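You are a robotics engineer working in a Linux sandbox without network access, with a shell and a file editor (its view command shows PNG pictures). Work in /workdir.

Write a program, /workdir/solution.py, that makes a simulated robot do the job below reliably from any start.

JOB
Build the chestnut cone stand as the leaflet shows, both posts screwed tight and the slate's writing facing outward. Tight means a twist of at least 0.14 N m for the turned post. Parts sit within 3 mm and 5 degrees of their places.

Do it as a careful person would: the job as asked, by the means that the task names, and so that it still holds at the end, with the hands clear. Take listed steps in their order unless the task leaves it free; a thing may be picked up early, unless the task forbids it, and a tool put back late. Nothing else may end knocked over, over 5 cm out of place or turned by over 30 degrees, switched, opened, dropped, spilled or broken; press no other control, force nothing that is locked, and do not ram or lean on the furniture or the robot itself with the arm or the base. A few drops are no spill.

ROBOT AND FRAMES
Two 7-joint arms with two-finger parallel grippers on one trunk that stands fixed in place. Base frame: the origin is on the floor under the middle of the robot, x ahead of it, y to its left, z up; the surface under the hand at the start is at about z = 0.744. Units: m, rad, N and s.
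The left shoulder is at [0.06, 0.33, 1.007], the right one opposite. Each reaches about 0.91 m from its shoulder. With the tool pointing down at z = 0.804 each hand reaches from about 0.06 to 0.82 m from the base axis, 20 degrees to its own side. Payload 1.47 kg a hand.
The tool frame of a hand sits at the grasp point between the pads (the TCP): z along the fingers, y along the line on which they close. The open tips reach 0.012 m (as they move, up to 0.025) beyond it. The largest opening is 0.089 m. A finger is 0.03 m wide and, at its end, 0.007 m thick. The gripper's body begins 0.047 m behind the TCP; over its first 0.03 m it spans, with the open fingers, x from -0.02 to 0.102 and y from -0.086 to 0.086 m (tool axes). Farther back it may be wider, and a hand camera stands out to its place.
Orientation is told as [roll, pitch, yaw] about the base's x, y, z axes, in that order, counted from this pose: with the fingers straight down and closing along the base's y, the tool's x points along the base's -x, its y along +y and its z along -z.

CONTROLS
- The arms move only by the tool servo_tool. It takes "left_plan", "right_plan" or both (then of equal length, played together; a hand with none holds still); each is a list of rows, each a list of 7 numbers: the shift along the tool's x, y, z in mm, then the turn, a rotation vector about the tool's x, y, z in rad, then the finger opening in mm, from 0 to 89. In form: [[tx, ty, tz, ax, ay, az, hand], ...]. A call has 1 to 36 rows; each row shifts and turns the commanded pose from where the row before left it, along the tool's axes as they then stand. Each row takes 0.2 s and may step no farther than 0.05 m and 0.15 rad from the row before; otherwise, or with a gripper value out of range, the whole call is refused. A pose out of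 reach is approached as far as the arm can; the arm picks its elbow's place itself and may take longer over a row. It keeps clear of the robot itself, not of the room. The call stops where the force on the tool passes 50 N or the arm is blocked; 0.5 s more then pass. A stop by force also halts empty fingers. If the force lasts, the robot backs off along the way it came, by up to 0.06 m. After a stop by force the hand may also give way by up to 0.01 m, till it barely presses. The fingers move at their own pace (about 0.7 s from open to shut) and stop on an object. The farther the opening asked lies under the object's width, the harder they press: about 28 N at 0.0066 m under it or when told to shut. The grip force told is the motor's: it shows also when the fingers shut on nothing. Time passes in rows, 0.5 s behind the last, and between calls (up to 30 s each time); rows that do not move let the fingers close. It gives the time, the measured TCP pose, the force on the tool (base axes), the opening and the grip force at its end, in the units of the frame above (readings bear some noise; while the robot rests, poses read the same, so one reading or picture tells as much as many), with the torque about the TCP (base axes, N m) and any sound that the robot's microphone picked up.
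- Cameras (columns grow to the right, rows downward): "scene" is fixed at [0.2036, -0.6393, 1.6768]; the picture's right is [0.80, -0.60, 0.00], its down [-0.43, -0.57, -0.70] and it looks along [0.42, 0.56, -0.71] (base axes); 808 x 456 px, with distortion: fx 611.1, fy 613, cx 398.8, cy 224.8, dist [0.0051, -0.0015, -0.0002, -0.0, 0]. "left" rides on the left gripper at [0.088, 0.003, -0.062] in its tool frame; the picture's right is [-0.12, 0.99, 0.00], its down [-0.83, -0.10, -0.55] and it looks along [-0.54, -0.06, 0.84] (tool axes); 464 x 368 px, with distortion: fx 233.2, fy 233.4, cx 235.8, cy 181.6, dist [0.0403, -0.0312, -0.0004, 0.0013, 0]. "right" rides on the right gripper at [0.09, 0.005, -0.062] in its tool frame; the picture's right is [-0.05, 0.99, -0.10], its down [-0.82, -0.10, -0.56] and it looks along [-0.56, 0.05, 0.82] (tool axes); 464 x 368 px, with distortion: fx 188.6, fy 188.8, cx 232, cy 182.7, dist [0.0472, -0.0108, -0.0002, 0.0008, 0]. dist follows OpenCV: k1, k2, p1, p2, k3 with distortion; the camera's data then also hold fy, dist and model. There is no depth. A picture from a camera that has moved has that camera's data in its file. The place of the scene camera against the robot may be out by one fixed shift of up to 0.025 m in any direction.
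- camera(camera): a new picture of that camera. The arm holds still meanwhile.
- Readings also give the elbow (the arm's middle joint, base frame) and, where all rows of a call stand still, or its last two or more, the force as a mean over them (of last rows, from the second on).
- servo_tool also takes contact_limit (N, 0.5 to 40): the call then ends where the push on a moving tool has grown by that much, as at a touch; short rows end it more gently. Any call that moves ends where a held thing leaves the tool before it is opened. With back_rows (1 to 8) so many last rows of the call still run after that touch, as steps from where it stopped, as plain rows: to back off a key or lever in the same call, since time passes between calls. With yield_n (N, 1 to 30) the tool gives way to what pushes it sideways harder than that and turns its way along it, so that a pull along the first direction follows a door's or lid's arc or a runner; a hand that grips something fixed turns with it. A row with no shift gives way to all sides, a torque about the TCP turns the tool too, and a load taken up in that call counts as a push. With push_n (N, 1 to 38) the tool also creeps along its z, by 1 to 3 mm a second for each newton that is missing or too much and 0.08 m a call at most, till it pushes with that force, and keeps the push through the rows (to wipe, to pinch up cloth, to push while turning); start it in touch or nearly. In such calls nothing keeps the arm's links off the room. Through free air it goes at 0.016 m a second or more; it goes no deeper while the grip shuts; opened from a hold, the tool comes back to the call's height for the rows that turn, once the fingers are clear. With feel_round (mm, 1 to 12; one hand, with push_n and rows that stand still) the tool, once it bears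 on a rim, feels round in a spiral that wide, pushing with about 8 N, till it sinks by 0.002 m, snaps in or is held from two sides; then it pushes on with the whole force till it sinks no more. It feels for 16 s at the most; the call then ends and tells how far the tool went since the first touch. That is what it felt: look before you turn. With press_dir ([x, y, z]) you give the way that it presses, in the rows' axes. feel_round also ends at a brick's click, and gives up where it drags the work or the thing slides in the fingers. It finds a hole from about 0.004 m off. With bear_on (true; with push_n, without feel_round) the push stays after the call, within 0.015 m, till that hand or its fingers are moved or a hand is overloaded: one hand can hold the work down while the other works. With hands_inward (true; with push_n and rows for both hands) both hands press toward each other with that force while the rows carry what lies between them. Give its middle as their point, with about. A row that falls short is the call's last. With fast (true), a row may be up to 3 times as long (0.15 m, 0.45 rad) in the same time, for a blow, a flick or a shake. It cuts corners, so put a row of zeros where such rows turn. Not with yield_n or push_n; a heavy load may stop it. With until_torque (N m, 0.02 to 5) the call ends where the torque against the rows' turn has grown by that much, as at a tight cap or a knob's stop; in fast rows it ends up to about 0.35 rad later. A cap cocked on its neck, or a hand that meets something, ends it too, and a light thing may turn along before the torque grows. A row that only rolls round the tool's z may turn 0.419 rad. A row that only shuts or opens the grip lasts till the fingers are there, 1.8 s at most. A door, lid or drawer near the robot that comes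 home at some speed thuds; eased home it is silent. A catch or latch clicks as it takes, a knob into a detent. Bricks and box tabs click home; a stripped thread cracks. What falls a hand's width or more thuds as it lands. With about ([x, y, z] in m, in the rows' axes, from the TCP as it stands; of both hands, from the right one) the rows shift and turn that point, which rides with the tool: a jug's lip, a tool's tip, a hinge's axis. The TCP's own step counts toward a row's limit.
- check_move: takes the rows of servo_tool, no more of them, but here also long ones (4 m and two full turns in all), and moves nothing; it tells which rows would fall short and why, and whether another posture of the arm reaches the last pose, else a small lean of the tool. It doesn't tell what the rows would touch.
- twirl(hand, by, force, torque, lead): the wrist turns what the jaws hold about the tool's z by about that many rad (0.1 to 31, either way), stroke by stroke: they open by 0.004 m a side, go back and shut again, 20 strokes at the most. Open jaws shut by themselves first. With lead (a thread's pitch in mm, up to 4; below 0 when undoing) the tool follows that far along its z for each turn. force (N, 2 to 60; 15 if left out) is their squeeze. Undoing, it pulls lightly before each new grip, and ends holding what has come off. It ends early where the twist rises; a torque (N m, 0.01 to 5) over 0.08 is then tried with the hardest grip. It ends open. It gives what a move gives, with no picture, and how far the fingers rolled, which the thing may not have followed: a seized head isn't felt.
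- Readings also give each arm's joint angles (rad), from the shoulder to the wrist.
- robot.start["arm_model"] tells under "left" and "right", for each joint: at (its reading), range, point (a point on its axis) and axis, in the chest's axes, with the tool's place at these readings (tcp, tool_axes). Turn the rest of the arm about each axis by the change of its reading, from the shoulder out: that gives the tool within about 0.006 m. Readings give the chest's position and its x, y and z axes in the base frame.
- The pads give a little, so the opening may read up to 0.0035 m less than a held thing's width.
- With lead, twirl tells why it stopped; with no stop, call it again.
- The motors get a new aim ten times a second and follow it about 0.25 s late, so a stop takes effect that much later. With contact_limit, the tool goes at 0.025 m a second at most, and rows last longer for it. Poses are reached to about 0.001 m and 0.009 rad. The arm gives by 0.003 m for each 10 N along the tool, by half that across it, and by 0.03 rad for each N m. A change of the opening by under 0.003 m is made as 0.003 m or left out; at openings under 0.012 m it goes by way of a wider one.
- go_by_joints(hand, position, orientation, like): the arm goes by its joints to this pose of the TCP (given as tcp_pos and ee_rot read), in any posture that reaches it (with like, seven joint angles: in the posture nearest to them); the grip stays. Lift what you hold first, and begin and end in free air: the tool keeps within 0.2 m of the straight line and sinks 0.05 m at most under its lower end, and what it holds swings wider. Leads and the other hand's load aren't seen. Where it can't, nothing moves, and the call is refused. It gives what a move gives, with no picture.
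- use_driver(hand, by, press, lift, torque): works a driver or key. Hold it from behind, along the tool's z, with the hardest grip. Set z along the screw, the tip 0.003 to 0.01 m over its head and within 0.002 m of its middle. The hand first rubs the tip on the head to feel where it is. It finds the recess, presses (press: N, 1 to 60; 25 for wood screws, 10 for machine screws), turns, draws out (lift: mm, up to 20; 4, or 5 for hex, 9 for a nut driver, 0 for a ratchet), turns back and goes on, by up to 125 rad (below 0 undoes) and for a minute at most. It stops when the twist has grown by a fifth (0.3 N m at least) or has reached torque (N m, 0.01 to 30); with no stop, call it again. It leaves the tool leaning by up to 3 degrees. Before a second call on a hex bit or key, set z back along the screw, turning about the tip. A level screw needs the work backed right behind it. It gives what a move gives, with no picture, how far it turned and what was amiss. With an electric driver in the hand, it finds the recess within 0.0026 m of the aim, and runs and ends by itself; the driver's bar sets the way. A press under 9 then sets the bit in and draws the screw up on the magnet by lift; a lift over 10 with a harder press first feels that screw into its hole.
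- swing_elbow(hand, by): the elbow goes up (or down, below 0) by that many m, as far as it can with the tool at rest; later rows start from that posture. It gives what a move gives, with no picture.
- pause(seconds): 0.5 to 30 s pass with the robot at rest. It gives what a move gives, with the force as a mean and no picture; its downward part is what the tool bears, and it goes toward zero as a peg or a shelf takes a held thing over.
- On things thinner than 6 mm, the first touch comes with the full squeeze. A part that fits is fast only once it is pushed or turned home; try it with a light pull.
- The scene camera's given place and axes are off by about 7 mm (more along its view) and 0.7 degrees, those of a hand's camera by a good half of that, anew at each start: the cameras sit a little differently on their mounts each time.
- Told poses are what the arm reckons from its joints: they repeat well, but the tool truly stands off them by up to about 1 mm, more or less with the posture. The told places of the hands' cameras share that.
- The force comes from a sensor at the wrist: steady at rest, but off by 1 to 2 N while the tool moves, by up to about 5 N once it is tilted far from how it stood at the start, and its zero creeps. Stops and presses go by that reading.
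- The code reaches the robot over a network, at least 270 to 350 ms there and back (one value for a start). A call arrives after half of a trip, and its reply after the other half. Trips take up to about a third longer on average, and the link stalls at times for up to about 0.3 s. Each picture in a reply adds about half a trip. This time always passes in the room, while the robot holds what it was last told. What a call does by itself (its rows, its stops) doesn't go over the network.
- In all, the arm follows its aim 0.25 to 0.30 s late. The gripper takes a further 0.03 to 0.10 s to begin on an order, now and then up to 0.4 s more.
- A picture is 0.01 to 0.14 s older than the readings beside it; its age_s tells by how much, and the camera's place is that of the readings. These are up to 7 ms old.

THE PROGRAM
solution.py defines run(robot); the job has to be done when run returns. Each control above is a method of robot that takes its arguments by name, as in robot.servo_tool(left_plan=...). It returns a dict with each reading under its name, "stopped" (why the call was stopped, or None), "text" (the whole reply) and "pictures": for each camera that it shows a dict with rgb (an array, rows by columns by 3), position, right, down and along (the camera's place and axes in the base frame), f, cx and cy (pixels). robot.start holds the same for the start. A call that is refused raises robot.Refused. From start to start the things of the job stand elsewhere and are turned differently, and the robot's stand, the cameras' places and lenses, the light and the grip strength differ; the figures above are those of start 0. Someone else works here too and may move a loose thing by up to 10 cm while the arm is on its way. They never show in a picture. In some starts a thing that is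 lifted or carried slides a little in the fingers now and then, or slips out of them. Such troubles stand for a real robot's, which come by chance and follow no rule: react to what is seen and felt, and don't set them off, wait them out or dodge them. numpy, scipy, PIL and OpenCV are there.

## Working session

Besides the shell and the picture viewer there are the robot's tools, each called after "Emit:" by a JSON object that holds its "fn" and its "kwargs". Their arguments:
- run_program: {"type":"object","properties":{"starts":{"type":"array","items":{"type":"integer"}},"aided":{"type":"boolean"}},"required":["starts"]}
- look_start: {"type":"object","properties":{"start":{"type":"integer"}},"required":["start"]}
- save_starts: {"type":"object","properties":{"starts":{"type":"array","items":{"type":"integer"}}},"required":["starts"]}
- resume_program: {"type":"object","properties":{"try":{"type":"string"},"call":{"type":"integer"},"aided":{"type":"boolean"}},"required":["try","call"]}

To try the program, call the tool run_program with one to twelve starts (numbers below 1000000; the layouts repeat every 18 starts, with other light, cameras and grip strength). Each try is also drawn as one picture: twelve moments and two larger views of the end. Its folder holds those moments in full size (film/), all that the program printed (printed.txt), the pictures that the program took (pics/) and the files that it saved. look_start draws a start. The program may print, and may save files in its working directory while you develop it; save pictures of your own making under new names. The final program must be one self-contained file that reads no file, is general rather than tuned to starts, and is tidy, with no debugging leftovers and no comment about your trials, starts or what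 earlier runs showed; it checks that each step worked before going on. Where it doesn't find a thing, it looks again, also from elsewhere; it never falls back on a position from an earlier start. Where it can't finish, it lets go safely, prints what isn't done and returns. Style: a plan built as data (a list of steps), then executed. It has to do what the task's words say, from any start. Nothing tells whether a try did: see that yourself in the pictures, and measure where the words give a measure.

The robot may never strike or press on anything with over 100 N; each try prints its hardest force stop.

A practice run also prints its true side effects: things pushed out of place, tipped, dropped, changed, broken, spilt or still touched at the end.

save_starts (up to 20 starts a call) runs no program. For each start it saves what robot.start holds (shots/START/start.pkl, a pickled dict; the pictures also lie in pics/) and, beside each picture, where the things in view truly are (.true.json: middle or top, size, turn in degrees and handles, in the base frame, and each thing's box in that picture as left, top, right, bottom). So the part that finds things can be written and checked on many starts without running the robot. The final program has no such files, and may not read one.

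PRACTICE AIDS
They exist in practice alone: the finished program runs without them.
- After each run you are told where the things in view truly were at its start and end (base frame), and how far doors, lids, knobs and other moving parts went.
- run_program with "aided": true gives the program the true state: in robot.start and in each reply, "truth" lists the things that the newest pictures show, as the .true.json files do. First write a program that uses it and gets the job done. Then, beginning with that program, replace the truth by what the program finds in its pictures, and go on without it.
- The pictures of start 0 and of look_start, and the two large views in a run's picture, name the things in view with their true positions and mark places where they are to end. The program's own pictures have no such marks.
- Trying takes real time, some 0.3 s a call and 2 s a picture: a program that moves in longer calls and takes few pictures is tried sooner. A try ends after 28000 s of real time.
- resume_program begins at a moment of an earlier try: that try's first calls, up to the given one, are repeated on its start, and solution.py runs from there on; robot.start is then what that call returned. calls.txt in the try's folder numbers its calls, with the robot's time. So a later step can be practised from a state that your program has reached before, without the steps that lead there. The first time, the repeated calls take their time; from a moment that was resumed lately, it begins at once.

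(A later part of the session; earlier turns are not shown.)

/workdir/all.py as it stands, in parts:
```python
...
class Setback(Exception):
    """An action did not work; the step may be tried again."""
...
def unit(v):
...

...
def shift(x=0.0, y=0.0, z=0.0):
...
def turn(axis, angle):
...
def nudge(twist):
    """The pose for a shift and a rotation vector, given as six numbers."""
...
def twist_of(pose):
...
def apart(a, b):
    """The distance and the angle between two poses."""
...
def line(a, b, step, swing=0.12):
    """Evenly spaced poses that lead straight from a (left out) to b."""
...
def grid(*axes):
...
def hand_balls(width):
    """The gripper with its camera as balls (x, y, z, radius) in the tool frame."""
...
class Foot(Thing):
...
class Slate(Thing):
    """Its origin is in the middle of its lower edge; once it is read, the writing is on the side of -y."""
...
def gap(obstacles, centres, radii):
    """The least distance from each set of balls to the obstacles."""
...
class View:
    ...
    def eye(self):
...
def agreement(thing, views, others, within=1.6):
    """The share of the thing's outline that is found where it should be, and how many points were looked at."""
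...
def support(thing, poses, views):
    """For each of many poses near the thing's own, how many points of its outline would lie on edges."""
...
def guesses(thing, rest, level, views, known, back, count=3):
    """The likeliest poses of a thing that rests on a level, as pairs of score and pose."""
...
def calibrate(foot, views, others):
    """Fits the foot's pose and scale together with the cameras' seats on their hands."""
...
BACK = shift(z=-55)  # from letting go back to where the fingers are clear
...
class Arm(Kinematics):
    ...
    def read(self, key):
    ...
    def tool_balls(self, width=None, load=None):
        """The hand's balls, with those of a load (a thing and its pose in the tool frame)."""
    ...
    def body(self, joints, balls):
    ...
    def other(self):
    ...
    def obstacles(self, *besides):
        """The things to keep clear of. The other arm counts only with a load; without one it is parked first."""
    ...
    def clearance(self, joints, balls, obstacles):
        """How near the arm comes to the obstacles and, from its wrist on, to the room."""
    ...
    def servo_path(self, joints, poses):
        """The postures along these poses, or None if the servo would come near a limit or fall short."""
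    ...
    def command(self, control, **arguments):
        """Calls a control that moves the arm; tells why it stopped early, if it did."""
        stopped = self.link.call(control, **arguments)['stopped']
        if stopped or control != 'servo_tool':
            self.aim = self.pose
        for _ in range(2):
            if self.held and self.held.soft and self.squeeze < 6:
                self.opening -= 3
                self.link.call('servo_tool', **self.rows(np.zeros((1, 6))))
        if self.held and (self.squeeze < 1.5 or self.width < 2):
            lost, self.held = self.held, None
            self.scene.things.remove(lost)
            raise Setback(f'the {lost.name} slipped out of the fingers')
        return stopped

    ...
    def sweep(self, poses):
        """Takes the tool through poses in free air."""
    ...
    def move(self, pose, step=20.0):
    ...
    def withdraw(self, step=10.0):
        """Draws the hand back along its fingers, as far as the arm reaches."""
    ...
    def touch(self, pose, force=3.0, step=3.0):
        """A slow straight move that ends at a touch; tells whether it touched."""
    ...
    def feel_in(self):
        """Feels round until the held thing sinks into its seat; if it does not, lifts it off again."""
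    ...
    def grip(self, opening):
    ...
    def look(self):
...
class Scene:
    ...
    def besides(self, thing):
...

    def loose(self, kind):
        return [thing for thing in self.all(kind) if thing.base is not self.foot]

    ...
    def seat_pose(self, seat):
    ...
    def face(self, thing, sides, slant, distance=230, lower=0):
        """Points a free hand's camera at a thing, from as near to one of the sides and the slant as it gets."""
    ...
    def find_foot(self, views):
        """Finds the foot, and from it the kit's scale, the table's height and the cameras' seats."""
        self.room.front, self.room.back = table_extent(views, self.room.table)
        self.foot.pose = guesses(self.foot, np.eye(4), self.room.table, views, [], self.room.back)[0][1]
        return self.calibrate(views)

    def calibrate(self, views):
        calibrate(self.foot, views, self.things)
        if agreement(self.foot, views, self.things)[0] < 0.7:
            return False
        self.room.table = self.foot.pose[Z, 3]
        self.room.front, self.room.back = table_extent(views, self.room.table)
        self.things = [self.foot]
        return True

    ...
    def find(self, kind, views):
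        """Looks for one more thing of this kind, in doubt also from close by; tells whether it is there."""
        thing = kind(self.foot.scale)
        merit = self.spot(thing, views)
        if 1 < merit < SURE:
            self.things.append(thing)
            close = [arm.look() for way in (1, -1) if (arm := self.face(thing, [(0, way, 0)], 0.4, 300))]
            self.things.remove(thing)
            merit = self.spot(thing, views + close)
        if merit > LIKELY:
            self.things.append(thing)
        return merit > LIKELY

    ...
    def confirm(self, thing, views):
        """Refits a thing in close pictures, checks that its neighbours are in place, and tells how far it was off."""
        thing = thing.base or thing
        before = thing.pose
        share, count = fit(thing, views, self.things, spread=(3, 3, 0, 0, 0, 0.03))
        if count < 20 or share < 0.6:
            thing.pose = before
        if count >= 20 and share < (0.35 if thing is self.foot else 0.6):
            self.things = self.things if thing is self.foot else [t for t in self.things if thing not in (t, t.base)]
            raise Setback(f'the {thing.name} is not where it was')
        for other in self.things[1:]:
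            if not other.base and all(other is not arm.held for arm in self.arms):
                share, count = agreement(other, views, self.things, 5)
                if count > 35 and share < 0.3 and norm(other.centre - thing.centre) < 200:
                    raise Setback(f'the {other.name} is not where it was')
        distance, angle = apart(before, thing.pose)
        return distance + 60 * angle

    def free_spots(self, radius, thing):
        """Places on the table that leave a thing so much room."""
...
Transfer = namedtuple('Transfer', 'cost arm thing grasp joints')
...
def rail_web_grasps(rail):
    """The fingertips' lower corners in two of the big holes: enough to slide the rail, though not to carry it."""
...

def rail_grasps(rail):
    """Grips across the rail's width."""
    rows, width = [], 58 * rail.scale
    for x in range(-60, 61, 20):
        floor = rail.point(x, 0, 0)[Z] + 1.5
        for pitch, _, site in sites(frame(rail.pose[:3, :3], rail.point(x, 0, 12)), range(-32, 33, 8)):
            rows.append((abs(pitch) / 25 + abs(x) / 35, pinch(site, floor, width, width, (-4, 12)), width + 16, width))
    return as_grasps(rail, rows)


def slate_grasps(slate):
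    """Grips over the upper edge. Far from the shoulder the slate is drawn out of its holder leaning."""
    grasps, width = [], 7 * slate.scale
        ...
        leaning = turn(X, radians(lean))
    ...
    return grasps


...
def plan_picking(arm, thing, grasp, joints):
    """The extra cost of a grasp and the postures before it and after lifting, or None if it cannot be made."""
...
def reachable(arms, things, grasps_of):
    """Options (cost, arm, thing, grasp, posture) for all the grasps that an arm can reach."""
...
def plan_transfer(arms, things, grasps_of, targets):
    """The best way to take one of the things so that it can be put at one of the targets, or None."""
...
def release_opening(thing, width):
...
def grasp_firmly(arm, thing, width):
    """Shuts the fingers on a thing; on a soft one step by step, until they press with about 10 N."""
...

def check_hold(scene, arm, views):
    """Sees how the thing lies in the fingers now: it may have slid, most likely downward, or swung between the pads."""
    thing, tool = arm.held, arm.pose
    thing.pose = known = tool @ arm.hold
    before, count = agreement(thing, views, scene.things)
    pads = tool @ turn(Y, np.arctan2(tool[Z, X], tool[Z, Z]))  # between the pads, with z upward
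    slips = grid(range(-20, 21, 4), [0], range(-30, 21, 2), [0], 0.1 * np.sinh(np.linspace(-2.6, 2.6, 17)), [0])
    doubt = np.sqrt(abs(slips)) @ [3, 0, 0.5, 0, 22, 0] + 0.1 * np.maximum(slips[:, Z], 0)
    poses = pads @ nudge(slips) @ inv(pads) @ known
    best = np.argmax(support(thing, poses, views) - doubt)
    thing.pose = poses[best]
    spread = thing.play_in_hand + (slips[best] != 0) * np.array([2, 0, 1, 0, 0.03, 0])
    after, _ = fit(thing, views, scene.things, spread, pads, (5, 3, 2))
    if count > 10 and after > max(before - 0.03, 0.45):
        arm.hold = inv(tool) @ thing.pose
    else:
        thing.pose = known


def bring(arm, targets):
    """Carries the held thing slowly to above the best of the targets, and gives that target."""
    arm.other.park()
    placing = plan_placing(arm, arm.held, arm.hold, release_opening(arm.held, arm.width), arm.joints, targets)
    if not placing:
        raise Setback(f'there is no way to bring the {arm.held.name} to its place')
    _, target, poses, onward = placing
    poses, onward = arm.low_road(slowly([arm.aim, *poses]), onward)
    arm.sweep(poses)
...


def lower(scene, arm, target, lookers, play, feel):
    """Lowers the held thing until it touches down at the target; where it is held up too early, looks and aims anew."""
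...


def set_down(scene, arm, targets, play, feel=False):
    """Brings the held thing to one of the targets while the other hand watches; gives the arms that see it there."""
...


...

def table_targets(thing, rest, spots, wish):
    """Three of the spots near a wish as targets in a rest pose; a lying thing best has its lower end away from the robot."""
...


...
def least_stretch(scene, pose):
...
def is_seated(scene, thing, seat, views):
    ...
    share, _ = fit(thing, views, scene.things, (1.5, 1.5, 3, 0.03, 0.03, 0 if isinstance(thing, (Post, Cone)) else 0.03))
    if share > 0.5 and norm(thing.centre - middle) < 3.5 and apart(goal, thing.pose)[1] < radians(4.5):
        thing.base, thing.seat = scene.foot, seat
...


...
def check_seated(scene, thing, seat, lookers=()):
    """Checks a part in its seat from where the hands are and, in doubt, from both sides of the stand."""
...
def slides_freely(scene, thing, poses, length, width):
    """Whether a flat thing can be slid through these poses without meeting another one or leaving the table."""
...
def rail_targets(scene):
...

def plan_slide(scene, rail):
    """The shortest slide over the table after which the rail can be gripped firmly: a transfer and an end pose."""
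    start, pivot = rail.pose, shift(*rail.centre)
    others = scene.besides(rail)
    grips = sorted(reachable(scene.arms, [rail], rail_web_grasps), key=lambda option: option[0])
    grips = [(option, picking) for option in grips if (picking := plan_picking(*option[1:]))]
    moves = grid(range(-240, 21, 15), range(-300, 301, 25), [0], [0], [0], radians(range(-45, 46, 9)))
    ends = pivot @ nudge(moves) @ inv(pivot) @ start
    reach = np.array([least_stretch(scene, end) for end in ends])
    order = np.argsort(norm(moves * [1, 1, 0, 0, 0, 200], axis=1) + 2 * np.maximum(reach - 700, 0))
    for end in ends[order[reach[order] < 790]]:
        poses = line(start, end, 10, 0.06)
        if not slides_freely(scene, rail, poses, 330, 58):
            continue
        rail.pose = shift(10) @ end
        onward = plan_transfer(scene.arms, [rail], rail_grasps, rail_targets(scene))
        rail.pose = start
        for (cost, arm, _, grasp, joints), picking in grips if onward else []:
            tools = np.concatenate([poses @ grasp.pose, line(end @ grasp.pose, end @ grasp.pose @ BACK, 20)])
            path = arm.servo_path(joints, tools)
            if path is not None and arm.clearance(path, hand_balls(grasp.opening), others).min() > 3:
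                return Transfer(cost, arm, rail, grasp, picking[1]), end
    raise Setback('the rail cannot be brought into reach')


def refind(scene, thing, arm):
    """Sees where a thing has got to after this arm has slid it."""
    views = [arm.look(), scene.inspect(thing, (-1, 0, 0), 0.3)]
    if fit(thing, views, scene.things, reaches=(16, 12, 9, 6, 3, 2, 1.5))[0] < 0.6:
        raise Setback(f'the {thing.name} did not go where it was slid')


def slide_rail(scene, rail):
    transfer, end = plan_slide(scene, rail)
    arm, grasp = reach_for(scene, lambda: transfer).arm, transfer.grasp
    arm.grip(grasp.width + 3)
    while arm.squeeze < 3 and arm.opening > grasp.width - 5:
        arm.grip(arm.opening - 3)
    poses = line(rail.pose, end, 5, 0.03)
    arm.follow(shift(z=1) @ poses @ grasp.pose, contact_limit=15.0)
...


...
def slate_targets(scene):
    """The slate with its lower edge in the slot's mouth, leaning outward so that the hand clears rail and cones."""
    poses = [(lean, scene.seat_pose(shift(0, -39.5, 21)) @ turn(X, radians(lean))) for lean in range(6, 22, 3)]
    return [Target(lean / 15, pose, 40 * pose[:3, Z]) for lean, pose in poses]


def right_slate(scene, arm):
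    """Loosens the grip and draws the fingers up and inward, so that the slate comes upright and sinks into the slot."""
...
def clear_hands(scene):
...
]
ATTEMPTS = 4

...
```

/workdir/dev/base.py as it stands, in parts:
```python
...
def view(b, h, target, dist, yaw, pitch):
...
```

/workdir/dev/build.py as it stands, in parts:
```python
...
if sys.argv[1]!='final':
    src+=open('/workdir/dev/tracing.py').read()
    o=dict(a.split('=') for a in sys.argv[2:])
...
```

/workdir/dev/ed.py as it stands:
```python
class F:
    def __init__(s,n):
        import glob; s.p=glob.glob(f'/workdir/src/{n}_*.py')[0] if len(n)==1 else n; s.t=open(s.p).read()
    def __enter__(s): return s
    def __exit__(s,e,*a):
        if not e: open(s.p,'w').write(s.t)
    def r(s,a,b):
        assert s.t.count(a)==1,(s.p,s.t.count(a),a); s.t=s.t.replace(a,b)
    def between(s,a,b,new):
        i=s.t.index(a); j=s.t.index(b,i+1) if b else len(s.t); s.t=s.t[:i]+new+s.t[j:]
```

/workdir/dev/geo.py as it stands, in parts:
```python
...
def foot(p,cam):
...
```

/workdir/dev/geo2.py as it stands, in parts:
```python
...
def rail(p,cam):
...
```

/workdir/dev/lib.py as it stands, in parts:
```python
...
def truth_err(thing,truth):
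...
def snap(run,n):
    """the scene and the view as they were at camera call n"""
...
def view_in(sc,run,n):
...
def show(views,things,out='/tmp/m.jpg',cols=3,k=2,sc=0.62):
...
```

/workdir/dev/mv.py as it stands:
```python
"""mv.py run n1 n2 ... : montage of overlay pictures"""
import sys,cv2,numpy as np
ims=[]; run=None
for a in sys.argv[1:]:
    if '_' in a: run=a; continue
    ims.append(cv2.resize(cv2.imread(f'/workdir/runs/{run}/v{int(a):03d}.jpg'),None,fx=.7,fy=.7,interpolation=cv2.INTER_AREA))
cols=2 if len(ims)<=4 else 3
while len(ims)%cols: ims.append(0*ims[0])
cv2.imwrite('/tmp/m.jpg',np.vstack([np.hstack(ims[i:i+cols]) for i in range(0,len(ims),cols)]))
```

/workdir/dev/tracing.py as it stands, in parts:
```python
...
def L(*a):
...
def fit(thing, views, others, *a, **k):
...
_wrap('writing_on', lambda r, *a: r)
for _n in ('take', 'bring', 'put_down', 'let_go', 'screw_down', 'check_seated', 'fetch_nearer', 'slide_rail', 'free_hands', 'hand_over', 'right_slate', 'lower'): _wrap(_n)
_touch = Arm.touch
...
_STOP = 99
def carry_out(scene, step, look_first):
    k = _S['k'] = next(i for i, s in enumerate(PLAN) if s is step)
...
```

View /tmp/m.jpg

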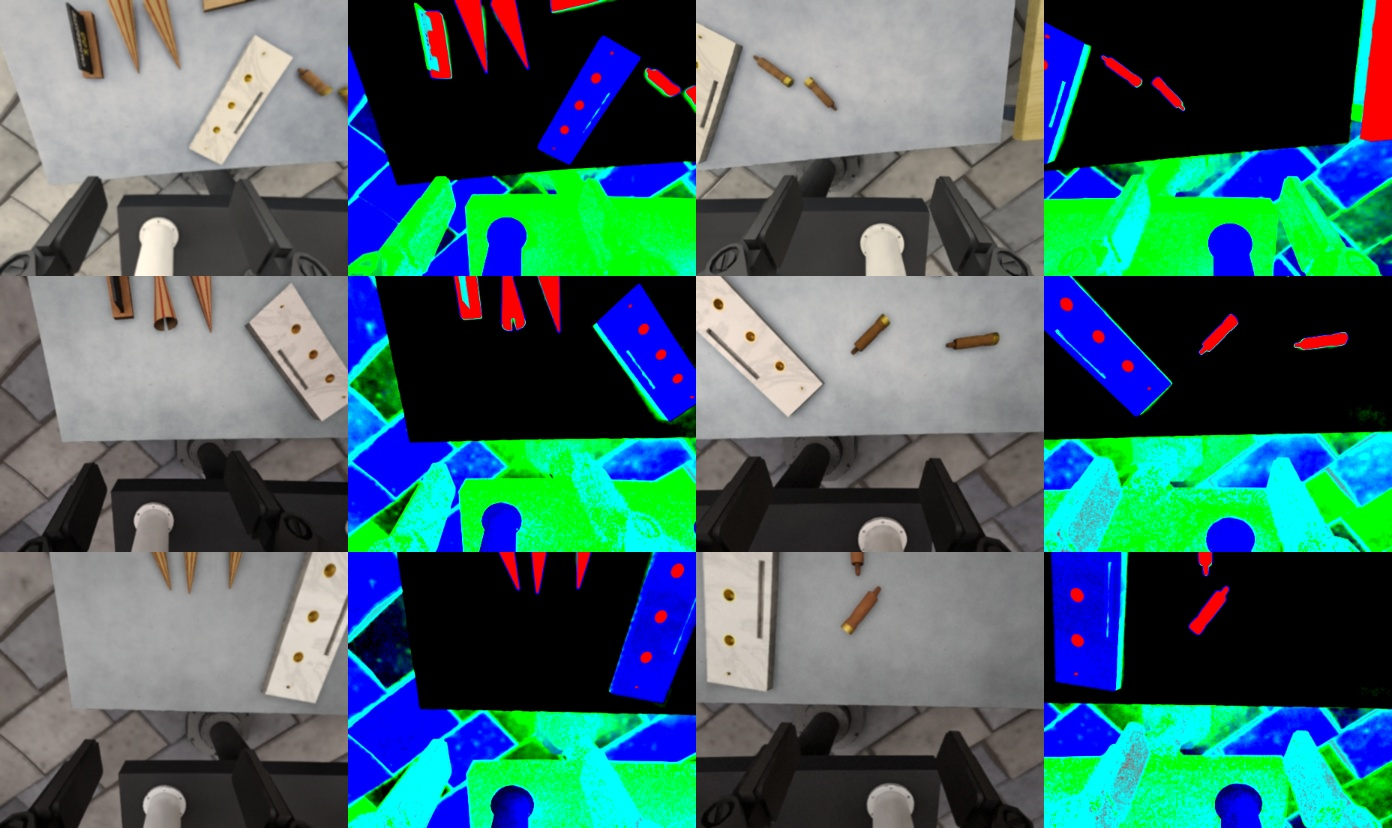

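```bash
cd /workdir/dev && cat > e31.py <<'E'
from ed import F
with F('d') as f:
    f.r("self.scene.things.remove(lost)","self.scene.forget(lost)")
with F('e') as f:
    f.r("""    def loose(self, kind):""","""    def forget(self, thing):
        \"\"\"Strikes a part off the known things, together with what stands in it.\"\"\"
        if thing is not self.foot:
            self.things = [other for other in self.things if thing not in (other, other.base)]

    def loose(self, kind):""")
    f.r("""            self.things = self.things if thing is self.foot else [t for t in self.things if thing not in (t, t.base)]
""","""            self.forget(thing)
""")
    f.r("""            self.things.remove(thing)
            merit =""","""            self.forget(thing)
            merit =""")
    f.r("""                self.things.remove(thing)
        self.complete""","""                self.forget(thing)
        self.complete""")
    f.r("""        self.foot.pose = guesses(self.foot, np.eye(4), self.room.table, views, [], self.room.back)[0][1]
        return self.calibrate(views)
""","""        found = [(score, scale, pose) for scale in (0.94, 1.0, 1.06)
                 for score, pose in guesses(Foot(scale), np.eye(4), self.room.table, views, [], self.room.back)]
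        for _, self.foot.scale, self.foot.pose in sorted(found, key=lambda guess: -guess[0]):
            if self.calibrate(views):
                return True
        return False
""")
    f.r("""        if agreement(self.foot, views, self.things)[0] < 0.7:
            return False""","""        if agreement(self.foot, views, self.things)[0] < 0.78:
            for arm in self.arms:
                arm.camera.correction = np.eye(4)
            return False""")
with F('f') as f:
    f.r('''def rail_grasps(rail):
    """Grips across the rail's width."""
    rows, width = [], 58 * rail.scale
    for x in range(-60, 61, 20):''','''def rail_grasps(rail, places=range(-60, 61, 20)):
    """Grips across the rail's width."""
    rows, width = [], 58 * rail.scale
    for x in places:''')
    f.r('''def slate_grasps(slate):''','''def rail_sliding_grasps(rail):
    return rail_web_grasps(rail) + rail_grasps(rail, (-145, -120, -95, 95, 120, 145))


def slate_grasps(slate):''')
    f.between("def check_hold","def bring",'''def check_hold(scene, arm, views):
    """Sees how the thing lies in the fingers now: it may have slid, most likely downward, or swung between the pads.

    Tells whether it was seen, as far as it is in view.
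    """
    thing, tool = arm.held, arm.pose
    thing.pose = known = tool @ arm.hold
    share, count = agreement(thing, views, scene.things)
    pads = tool @ turn(Y, np.arctan2(tool[Z, X], tool[Z, Z]))  # between the pads, with z upward
    slips = grid(range(-20, 21, 4), [0], range(-30, 21, 2), [0], 0.1 * np.sinh(np.linspace(-2, 2, 13)), [0])
    doubt = np.sqrt(abs(slips)) @ [3, 0, 0.5, 0, 22, 0] + 0.1 * np.maximum(slips[:, Z], 0)
    for swing in (0, 0.55, -0.55, 1.1, -1.1) if count > 10 else ():
        swung = turn(Y, swing) @ inv(pads) @ known
        thing.pose, poses = pads @ swung, pads @ nudge(slips) @ swung
        best = np.argmax(support(thing, poses, views) - doubt)
        thing.pose = poses[best]
        spread = thing.play_in_hand + np.array([2, 0, 1, 0, 0.03, 0]) * (2 if swing else slips[best] != 0)
        after, _ = fit(thing, views, scene.things, spread, pads, (5, 3, 2))
        if after > max(share - 0.03, 0.45):
            arm.hold, share = inv(tool) @ thing.pose, after
        if share > 0.35:
            break
    thing.pose = tool @ arm.hold
    return share > 0.25 or count < 25


''')
    f.between("def lower","def table_targets",'''def present(scene, arm, targets):
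    """Brings the held thing to above one of the targets, anew if it has swung in the fingers on the way.

    Gives that target, the arms that watch, and their pictures if these show the thing.
    """
    for _ in range(3):
        hold, target = arm.hold, bring(arm, targets)
        sides = [arm.pose[:3, Y], -arm.pose[:3, Y]] + [arm.pose[:3, Z]] * isinstance(arm.held, Cone)
        watcher = scene.face(arm.held, sides, 0.95, lower=0.7 * target.rise[Z])
        lookers = [arm, watcher] if watcher else [arm]
        views = [looker.look() for looker in lookers]
        seen = check_hold(scene, arm, views)
        if apart(hold, arm.hold)[1] < 0.15:
            break
    return target, lookers, views if seen else []


def is_down(arm, home, way, play):
    off = (arm.pose - home)[:3, 3]
    hand_rests = gap(arm.obstacles(), *arm.body(arm.joints, hand_balls(arm.width))) < 1.5
    return off[Z] < (30 if hand_rests and arm.held.soft else play) and norm(np.cross(off, way)) < max(play + 2, 3.5)


def descend(arm, home, way, play, back_off):
    """Backs off upward, lines the tool up on its way to the home pose, and goes down that way until it touches."""
    raised = shift(z=back_off) @ arm.aim
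    above = shift(*(raised - home)[Z, 3] * way) @ home
    arm.sweep(np.concatenate([line(arm.aim, raised, 4), line(raised, above, 5, 0.05)]))
    arm.touch(shift(*-(play + 2.5) * way) @ home, arm.held.press, step=3 if back_off else 4)
    return is_down(arm, home, way, play)


def set_in(scene, arm, targets, play, feel=False):
    """Lowers the held thing into its place on the stand; gives the arms that see it there.

    Where it is held up too early, it looks and aims anew, and then tries a little to either side.
    """
    target, lookers, views = present(scene, arm, targets)
    if not views:
        raise Setback(f'the {arm.held.name} is not seen where the fingers should hold it')
    on_foot, way = inv(scene.foot.pose) @ target.pose, unit(target.rise)
    for attempt, aside in enumerate((0, 0, 1.6, -1.6, 0)):
        if attempt:
            views = [looker.look() for looker in lookers]
            check_hold(scene, arm, views)
        scene.confirm(scene.foot, views)
        home, slack = scene.foot.pose @ shift(aside) @ on_foot @ inv(arm.hold), play * (1 + attempt // 4)
        if is_down(arm, home, way, slack) or descend(arm, home, way, slack, 7 * bool(attempt)) or feel and arm.feel_in():
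            return lookers
    arm.move(shift(*target.rise) @ home, step=8)
    raise Setback(f'the {arm.held.name} does not go down into its place')


def let_go(arm):
    thing = arm.held
    thing.pose, arm.held = arm.pose @ arm.hold, None
    arm.grip(release_opening(thing, arm.width + 2))
    arm.withdraw()
    return thing


def put_down(scene, arm, targets):
    """Leaves the held thing at one of the targets."""
    target = present(scene, arm, targets)[0]
    for back_off in (0, 7, 7):
        if descend(arm, target.pose @ inv(arm.hold), unit(target.rise), 12, back_off):
            break
    thing = let_go(arm)
    thing.pose = shift(z=(target.pose - thing.pose)[Z, 3]) @ thing.pose


''')
with F('g') as f:
    f.t=f.t.replace('set_down(','set_in(')
    f.r("apart(goal, thing.pose)[1] < radians(4.5)","apart(goal, thing.pose)[1] < thing.slant")
    f.between("def plan_slide","def refind",'''def plan_slide(scene, rail):
    """A transfer and an end pose for sliding the rail over the table.

    It is the shortest slide after which the rail can be gripped firmly or, failing that, one that brings it nearer.
    """
    def can_be_taken(end):
        rail.pose = shift(10) @ end
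        onward = plan_transfer(scene.arms, [rail], rail_grasps, rail_targets(scene))
        rail.pose = start
        return onward

    def slider(end):
        for (cost, arm, _, grasp, joints), picking in grips:
            tools = line(start, end, 10, 0.06) @ grasp.pose
            path = arm.servo_path(joints, np.concatenate([tools, line(tools[-1], tools[-1] @ BACK, 20)]))
            if path is not None and arm.clearance(path, hand_balls(grasp.opening), scene.besides(rail)).min() > 3:
                return Transfer(cost, arm, rail, grasp, picking[1])
        return None
    start, pivot = rail.pose, shift(*rail.centre)
    grips = sorted(reachable(scene.arms, [rail], rail_sliding_grasps), key=lambda option: option[0])
    grips = [(option, picking) for option in grips if (picking := plan_picking(*option[1:]))]
    moves = grid(range(-240, 21, 15), range(-300, 301, 25), [0], [0], [0], radians(range(-45, 46, 9)))
    ends, length = pivot @ nudge(moves) @ inv(pivot) @ start, norm(moves * [1, 1, 0, 0, 0, 200], axis=1)
    reach = np.array([least_stretch(scene, end) for end in ends])
    for final, farthest, weight in ((True, 790, 2), (False, least_stretch(scene, start) - 20, 8)):
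        order = np.argsort(length + weight * np.maximum(reach - 700, 0))
        for end in ends[order[reach[order] < farthest]]:
            if slides_freely(scene, rail, line(start, end, 10, 0.06), 330, 58) and (not final or can_be_taken(end)):
                if transfer := slider(end):
                    return transfer, end
    raise Setback('the rail cannot be brought into reach')


''')
    f.r("""    arm.grip(grasp.width + 3)
    while arm.squeeze < 3 and arm.opening > grasp.width - 5:
        arm.grip(arm.opening - 3)
""","""    arm.grip(grasp.width + 3)
    grasp_firmly(arm, rail, grasp.width)
""")
    f.r("scene.seat_pose(shift(0, -39.5, 21))","scene.seat_pose(shift(0, -39.5, 19))")
    f.r("""    lookers = set_in(scene, arm, slate_targets(scene), play=2.2)
    right_slate(scene, arm)
    check_seated(scene, slate, Slate.seats[0], lookers)
""","""    set_in(scene, arm, slate_targets(scene), play=1.2)
    right_slate(scene, arm)
    check_seated(scene, slate, Slate.seats[0])
""")
    f.between("ATTEMPTS = 4","def carry_out",'''ATTEMPTS = 6


def put_back(scene, arm):
    """Leaves the held thing where it was taken, else on a free spot, else on what is right under it."""
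    thing = arm.held
    spare = table_targets(thing, thing.rests[0], scene.free_spots(110, thing), (540, 0))
    try:
        put_down(scene, arm, [arm.source._replace(cost=-3)] + spare)
    except Setback:
        if arm.held:
            arm.touch(shift(z=scene.room.table - arm.aim[Z, 3]) @ arm.aim)
            let_go(arm)


def free_hands(scene):
    """Puts down whatever is still held, and takes the hands up and away."""
    for arm in sorted(scene.arms, key=lambda arm: bool(arm.held)):
        if arm.held:
            put_back(scene, arm)
        if arm.clearance(arm.joints, arm.tool_balls(), scene.things) < 15:
            arm.grip(max(arm.opening, arm.width + 8))
            arm.withdraw()
    clear_hands(scene)


''')
    f.r("[:60])",")")
with F('tracing.py') as f:
    f.r("'right_slate', 'lower')","'right_slate', 'hold_slate_up', 'put_back')")
E
PYTHONPATH=. python3 e31.py && cat > t24.py <<'E'
from lib import *
import os
for d in sorted(glob.glob('/workdir/runs/020_start*')):
    run=os.path.basename(d); L=open(d+'/log.txt').read().split('\n'); out=[]
    for i,l in enumerate(L):
        if '> check_hold' in l:
            ns=eval(re.search(r'(\[[\d, ]+\]) share',L[i+1])[1]); sc,v=snap(run,ns[-1]); views=[view_in(sc,run,n) for n in ns]
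            arm=[a for a in sc.arms if a.held][0]; h=arm.hold
            ok=check_hold(sc,arm,views); e=truth_err(arm.held,[t for v in views for t in v.truth]); sh=agreement(arm.held,views,sc.things)
            if not ok or sh[0]<0.6 or e is not None and norm(e[:3])>2.5 or apart(h,arm.hold)[1]>0.1: out.append('%s%d %s %.2f/%d e%s rot%.2f'%(arm.held.name,ns[0],ok,*sh,e[:3].round(1) if e is not None else '',apart(h,arm.hold)[1]))
    print(run,*out,sep='\n   ')
E
OMP_NUM_THREADS=1 python3 t24.py; OMP_NUM_THREADS=1 python3 t22.py | sed 's/^\([0-9]*\) .*\(True\|False\)/\1 \2/'
```

```text
020_start0
   post55 True 0.59/96 e[-0.5 -1.1  1.1] rot0.01
020_start1
   post51 True 0.26/32 e[-0.  -1.1 -0.5] rot0.00
   rail148 True 0.56/147 e[-1.2  0.7  0.5] rot0.00
   cone251 True 0.51/96 e[ 0.1  0.3 -0. ] rot0.00
   slate324 True 0.47/74 e[-1.  -0.1  0.6] rot0.00
020_start10
   post112 True 0.57/65 e[ 0.1 -0.1 -3.1] rot0.00
   post137 True 0.69/40 e[0.6 0.8 3. ] rot0.00
020_start11
   post181 True 0.59/42 e[ 0.3  0.  -0.6] rot0.00
020_start12
   post141 True 0.59/79 e[ 0.2 -1.   1.5] rot0.00
   cone296 True 0.72/88 e[2.5 3.7 2. ] rot0.09
   cone301 True 0.63/61 e[1.8 2.2 1. ] rot0.01
020_start13
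   post68 True 0.84/92 e[ 1.1 -0.4  2.3] rot0.07
   post88 True 0.77/60 e[-0.3 -0.6 -2.6] rot0.00
   cone239 True 0.89/62 e[2.4 0.7 0. ] rot0.00
   cone315 True 0.66/39 e[-2.4 -1.4  2.6] rot0.46
020_start3
   cone234 True 0.70/77 e[ 0.8 -2.3 -0.1] rot0.24
020_start5
   cone288 True 0.69/75 e[-0.2 -0.3  0.6] rot0.27
020_start6
   post70 True 0.85/58 e[-1.1  0.1 -3.1] rot0.00
   slate276 True 0.39/29 e[-1.1 -1.8 -0.2] rot0.00
020_start7
   post88 True 0.32/36 e[ -1.4 -25.8 -14.6] rot0.00
   post173 True 0.88/80 e[ 0.7 -0.   2.7] rot0.04
020_start8
020_start9
0 True 0.94 1.052 [ 0.3  4.3  2.2 -0.3]
1 True 0.95 0.924 [ 4.5  3.5  1.7 -0.3]
3 True 1.0 0.933 [-1.4  2.9 -4.   0.2]
5 True 0.99 0.954 [-0.6 -0.9  2.  -0.5]
6 True 0.99 1.0 [ 1.2  0.6 -2.  -0.1]
7 True 0.99 0.998 [2.4 0.9 3.4 0.3]
8 True 0.9 0.997 [ 2.9  0.  -2.4 -0.4]
9 True 0.98 1.019 [-0.5 -0.6 -5.6  0.4]
10 True 0.98 1.078 [-0.7 -2.4 -4.2 -0.4]
11 True 0.99 1.046 [ 0.2 -0.9  1.1 -0.2]
12 True 0.96 1.05 [ 0.3 -0.7 -1.4  0.3]
13 True 0.96 0.931 [ 1.5  4.1  1.5 -0. ]
```

```bash
cd /workdir && bash dev/lg.sh 020_start7 42 97 | grep -v "^ *[a-z ]*@" | cut -c1-130; python3 dev/mv.py 020_start1 51 148 149 020_start7 88 020_start12 296 297
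```

```text
 42 fit post@[564.7 -346. 757.5] rpy[-180. 89.4 109.2] [42] share 0.89/60 moved [-0.8 1.6 0. ] 0.1° err [-0.8 1.54 0.53]
 43 r 2 -> [578.4 -385.5 823.8] w46.2 g0.1 F[0. 0.8 0.2] 
 44 r 14c5 -> [569.8 -359. 777.5] w46.2 g0.0 F[-0.1 0.5 -0.2] 
 44 short of [0.7 -0.5 1. ]
 45 r 1 -> [569.2 -358.7 777. ] w22.9 g24.5 F[-0.5 0.7 0. ] 
 46 r 8 -> [569.6 -359.3 837.5] w22.9 g25.0 F[0. 0.7 -0.5] 
 47 r 36 -> [570.2 -49.4 847.3] w22.9 g25.0 F[0. 0.7 -0.5] 
 48 r 27 -> [570.7 181.7 853.6] w22.9 g24.8 F[0.1 0.7 -1.1] 
 54 fit post@[561.3 198.2 842.4] rpy[0.1 2.6 120.1] [53, 54] share 0.82/81 moved [0.1 -0.1 0.7] 0.6° err [0.23 -0.79 -0.11]
 54 < check_hold hold [-44.26 0.03 45.07 -2.69 0. -1.63] err [0.23 -0.79 -0.11]
 55 r 2 -> [569.7 181.5 854. ] w22.9 g24.6 F[0.3 0.7 -1. ] 
 56 r 16c3.0 -> [570. 181.5 801.4] w8.9 g0.0 F[0.6 0.5 0. ] @14 the held thing left the tool
 56 ! SETBACK in lower the post slipped out of the fingers
 56 ! SETBACK in put_down the post slipped out of the fingers
 56 STEP 2 screw in the first post
 56 > free_hands
 62 > Scene.relearn
 70 r 1 -> [419.5 -285.2 1073. ] w88.8 g0.1 F[-0.2 -0.1 0.5] 
 74 < Scene.relearn scale 0.995 table 745.3
 77 l 1 -> [363.8 613.6 1140.1] w46.2 g0.0 F[0. 0.1 0.2] 
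 80 fit post@[516.6 184.8 757.5] rpy[180. 89.4 76. ] [80] share 0.84/60 moved [-0.3 0.8 0. ] 0.0° err [0.25 0.34 0.53]
 81 l 2 -> [506.3 144.7 824.1] w46.2 g0.1 F[0. 0.6 0.1] 
 82 l 14c5 -> [513.6 172.1 777.4] w46.2 g0.0 F[-0.1 0.5 0.1] 
 82 short of [0.2 0.1 0.9]
 83 l 1 -> [513.5 171.6 777.4] w22.9 g25.1 F[-0.2 0.8 0.2] 
 84 l 8 -> [513.4 171. 836.7] w22.9 g24.8 F[-0.4 0.3 -0.6] 
 85 l 36 -> [524.5 215.3 844. ] w22.9 g25.2 F[-0.4 1.1 -0.8] 
 86 l 36 -> [535.3 259.7 851.3] w23.7 g24.7 F[-0.4 1.4 -0.8] 
 87 l 17 -> [540.5 279.2 854.2] w23.7 g24.1 F[-0.6 1.4 -0.7] 
 88 fit post@[540.6 299.3 838.4] rpy[-0.1 -0.2 89.7] [88] share 0.33/37 moved [-0. 0. 1.5] 0.1° err [-1.36 -25.75 -17.08]
 88 < check_hold hold [-44.64 -0. 48.86 -2.72 0. -1.57] err [-1.36 -25.78 -14.61]
 89 l 2 -> [540.5 279.3 854.2] w23.7 g24.8 F[-0.7 1.4 -0.5] 
 90 l 15c3.0 -> [540.3 280.3 795.2] w23.7 g24.8 F[-0.3 1.8 -0.7] 
 90 short of [0.3 0.3 1.3]
 90 > let_go
 91 l 1 -> [540.3 280.2 795.4] w45.1 g0.1 F[-0.4 1.5 -0.1] 
 92 l 6 -> [539.5 232.2 823.1] w45.1 g0.1 F[-0.3 1.4 -0.4] 
 96 l 1 -> [540.8 300.1 891.2] w50.3 g0.2 F[-0.1 0.3 -0.2] 
 97 fit post@[539.7 300.3 795.1] rpy[-0.1 -0.1 89.7] [97] share 0.03/60 moved [-0.8 -0.1 0. ] 0.0° err [-19.35 -15.75 39.58]
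 97 ! SETBACK in take the post is not where it was
 97 STEP 2 screw in the first post
 97 > free_hands
```

View /tmp/m.jpg

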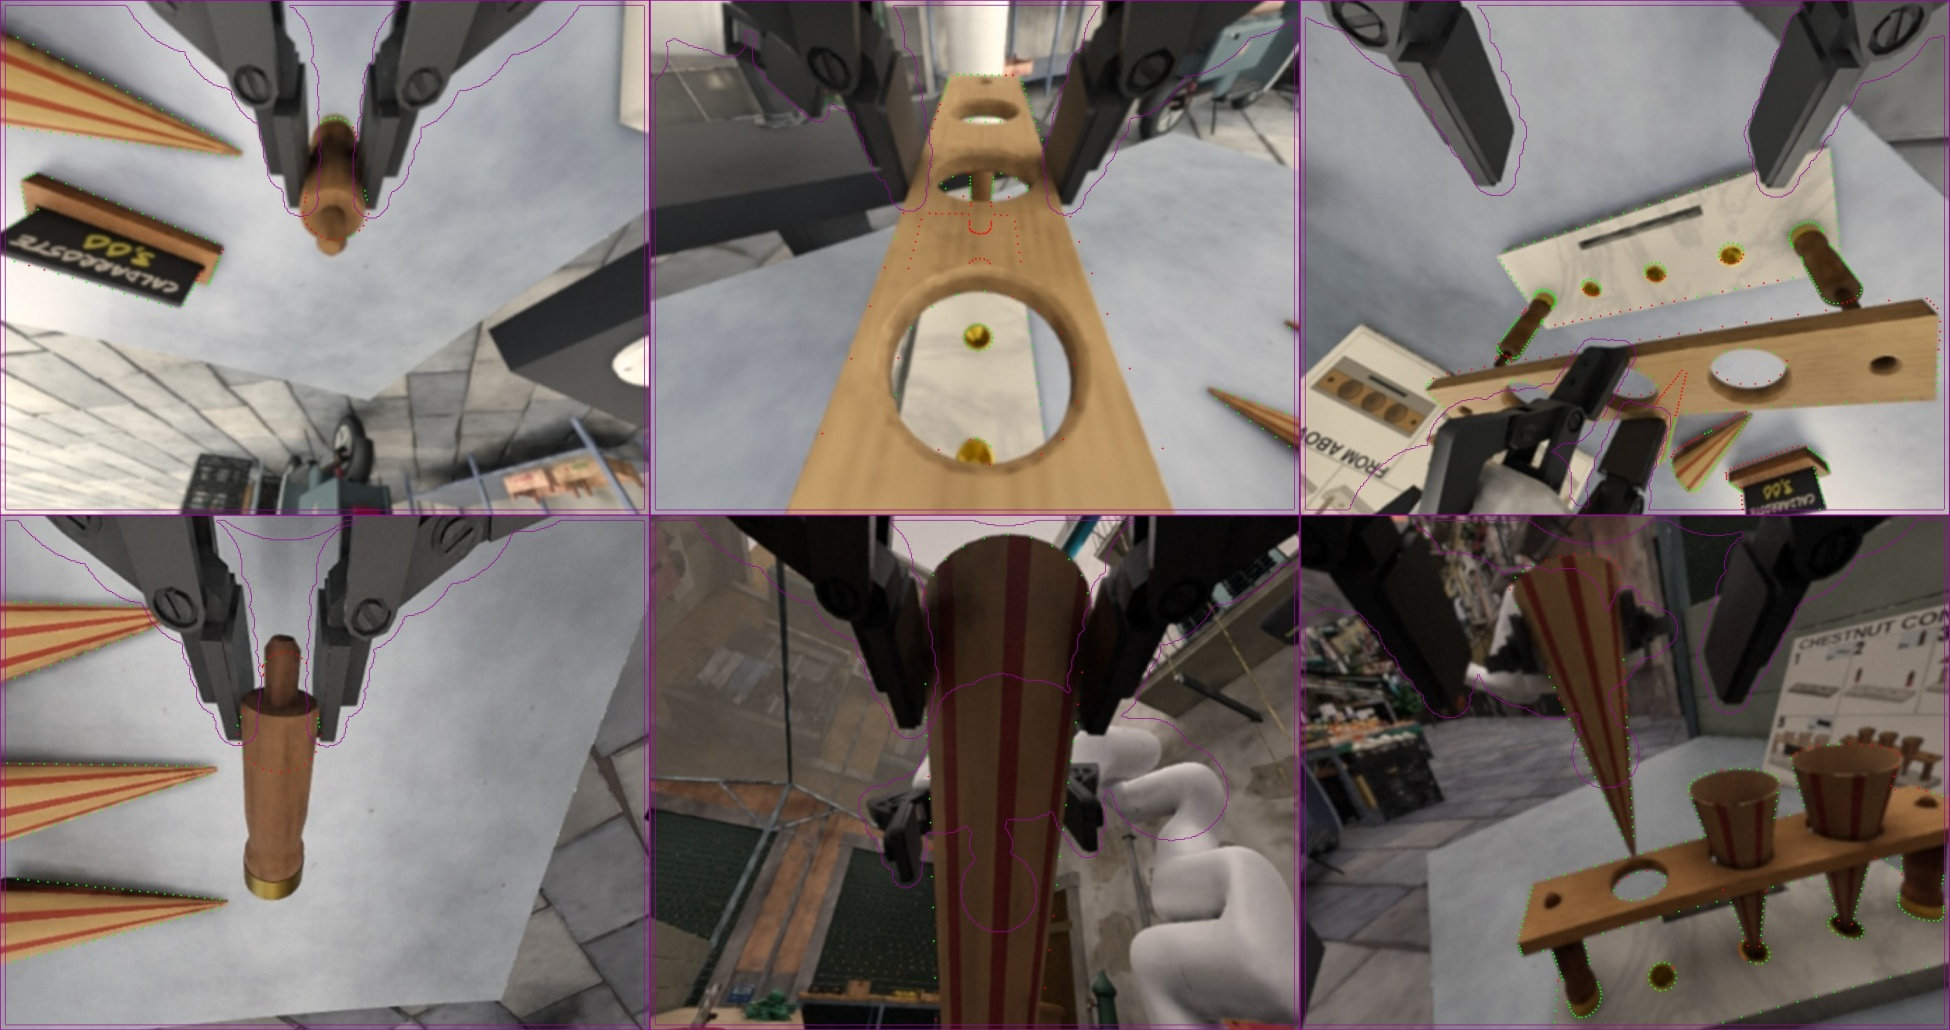

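```bash
cd /workdir/dev && cat > t25.py <<'E'
from lib import *
import lib
f0=lib.fit
def f(t,views,o,spread,pads,r):
    a=twist_of(inv(pads)@t.pose@inv(K)@pads); x=f0(t,views,o,spread,pads,r); print('  ',a[[0,2,4]],twist_of(inv(pads)@t.pose@inv(K)@pads),'%.2f/%d'%x,truth_err(t,TR)[:3]); return x
lib.fit=f
V=[];T=[]
for run,ns in (('020_start1',[51]),('020_start1',[148,149]),('020_start7',[88]),('020_start13',[315,316])):
    sc,v=snap(run,ns[-1]); views=[view_in(sc,run,n) for n in ns]; TR=[t for v in views for t in v.truth]
    arm=[a for a in sc.arms if a.held][0]; K=arm.pose@arm.hold; arm.held.pose=K; print(run,ns,agreement(arm.held,views,sc.things))
    check_hold(sc,arm,views); V+=views; T+=[sc.things]*len(views)
show(V,T,cols=3,sc=0.6)
E
OMP_NUM_THREADS=1 python3 t25.py
```

```text
020_start1 [51] (np.float64(0.2647058823529412), 32)
   [-0.  0. -0.] [-0.09  0.14 -0.18 -0.    0.   -0.  ] 0.39/31 [ 0.07 -0.9  -0.6 ]
   [  0.   -24.     0.55] [  0.37   0.02 -24.13   0.     0.55  -0.  ] 0.14/26 [ -0.39  -0.34 -13.12]
   [-0.    6.   -0.55] [ 1.31  0.11  7.8  -0.   -0.5  -0.  ] 0.23/37 [ 3.82 -7.51 -1.17]
   [ -0.  -16.    1.1] [ -0.34   0.03 -14.31   0.     1.09  -0.  ] 0.30/35 [ 1.68 -3.94  6.99]
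   [ 0.   0.  -1.1] [ 0.   0.   0.  -0.  -1.1 -0. ] 0.00/15 [  8.84 -16.49 -13.76]
020_start1 [148, 149] (np.float64(0.5570469798657718), 147)
   [ 0.  0. -0.] [ 0.06  0.74 -0.88  0.   -0.   -0.  ] 0.49/145 [-1.64  0.06 -0.35]
020_start7 [88] (np.float64(0.3157894736842105), 36)
   [ 0. -4. -0.] [-0.02  0.01 -2.49 -0.    0.   -0.  ] 0.33/37 [ -1.36 -25.75 -17.08]
   [0.   4.   0.55] [-3.27  0.01  2.15  0.    0.73 -0.  ] 0.39/59 [ -1.35 -19.74   3.88]
   [ 0.    0.   -0.55] [-0.2   0.06  3.24 -0.   -0.52 -0.  ] 0.12/38 [ -1.34 -34.14 -19.77]
   [ -0.  -18.    1.1] [ -4.68   0.03 -16.08   0.     1.1   -0.  ] 0.10/39 [ -1.32 -21.54  -6.36]
   [ 0.  -0.  -1.1] [ 0.   0.  -0.   0.  -1.1 -0. ] 0.00/18 [ -1.46 -47.24 -25.99]
020_start13 [315, 316] (np.float64(0.0), 55)
   [ 0. -6.  0.] [-0.26  0.02 -5.58 -0.   -0.   -0.  ] 0.02/49 [-38.94  -5.87 -14.79]
   [ 0.   12.    0.55] [-12.25   0.08   2.53  -0.     0.46  -0.  ] 0.66/39 [-2.35 -1.37  2.55]
```

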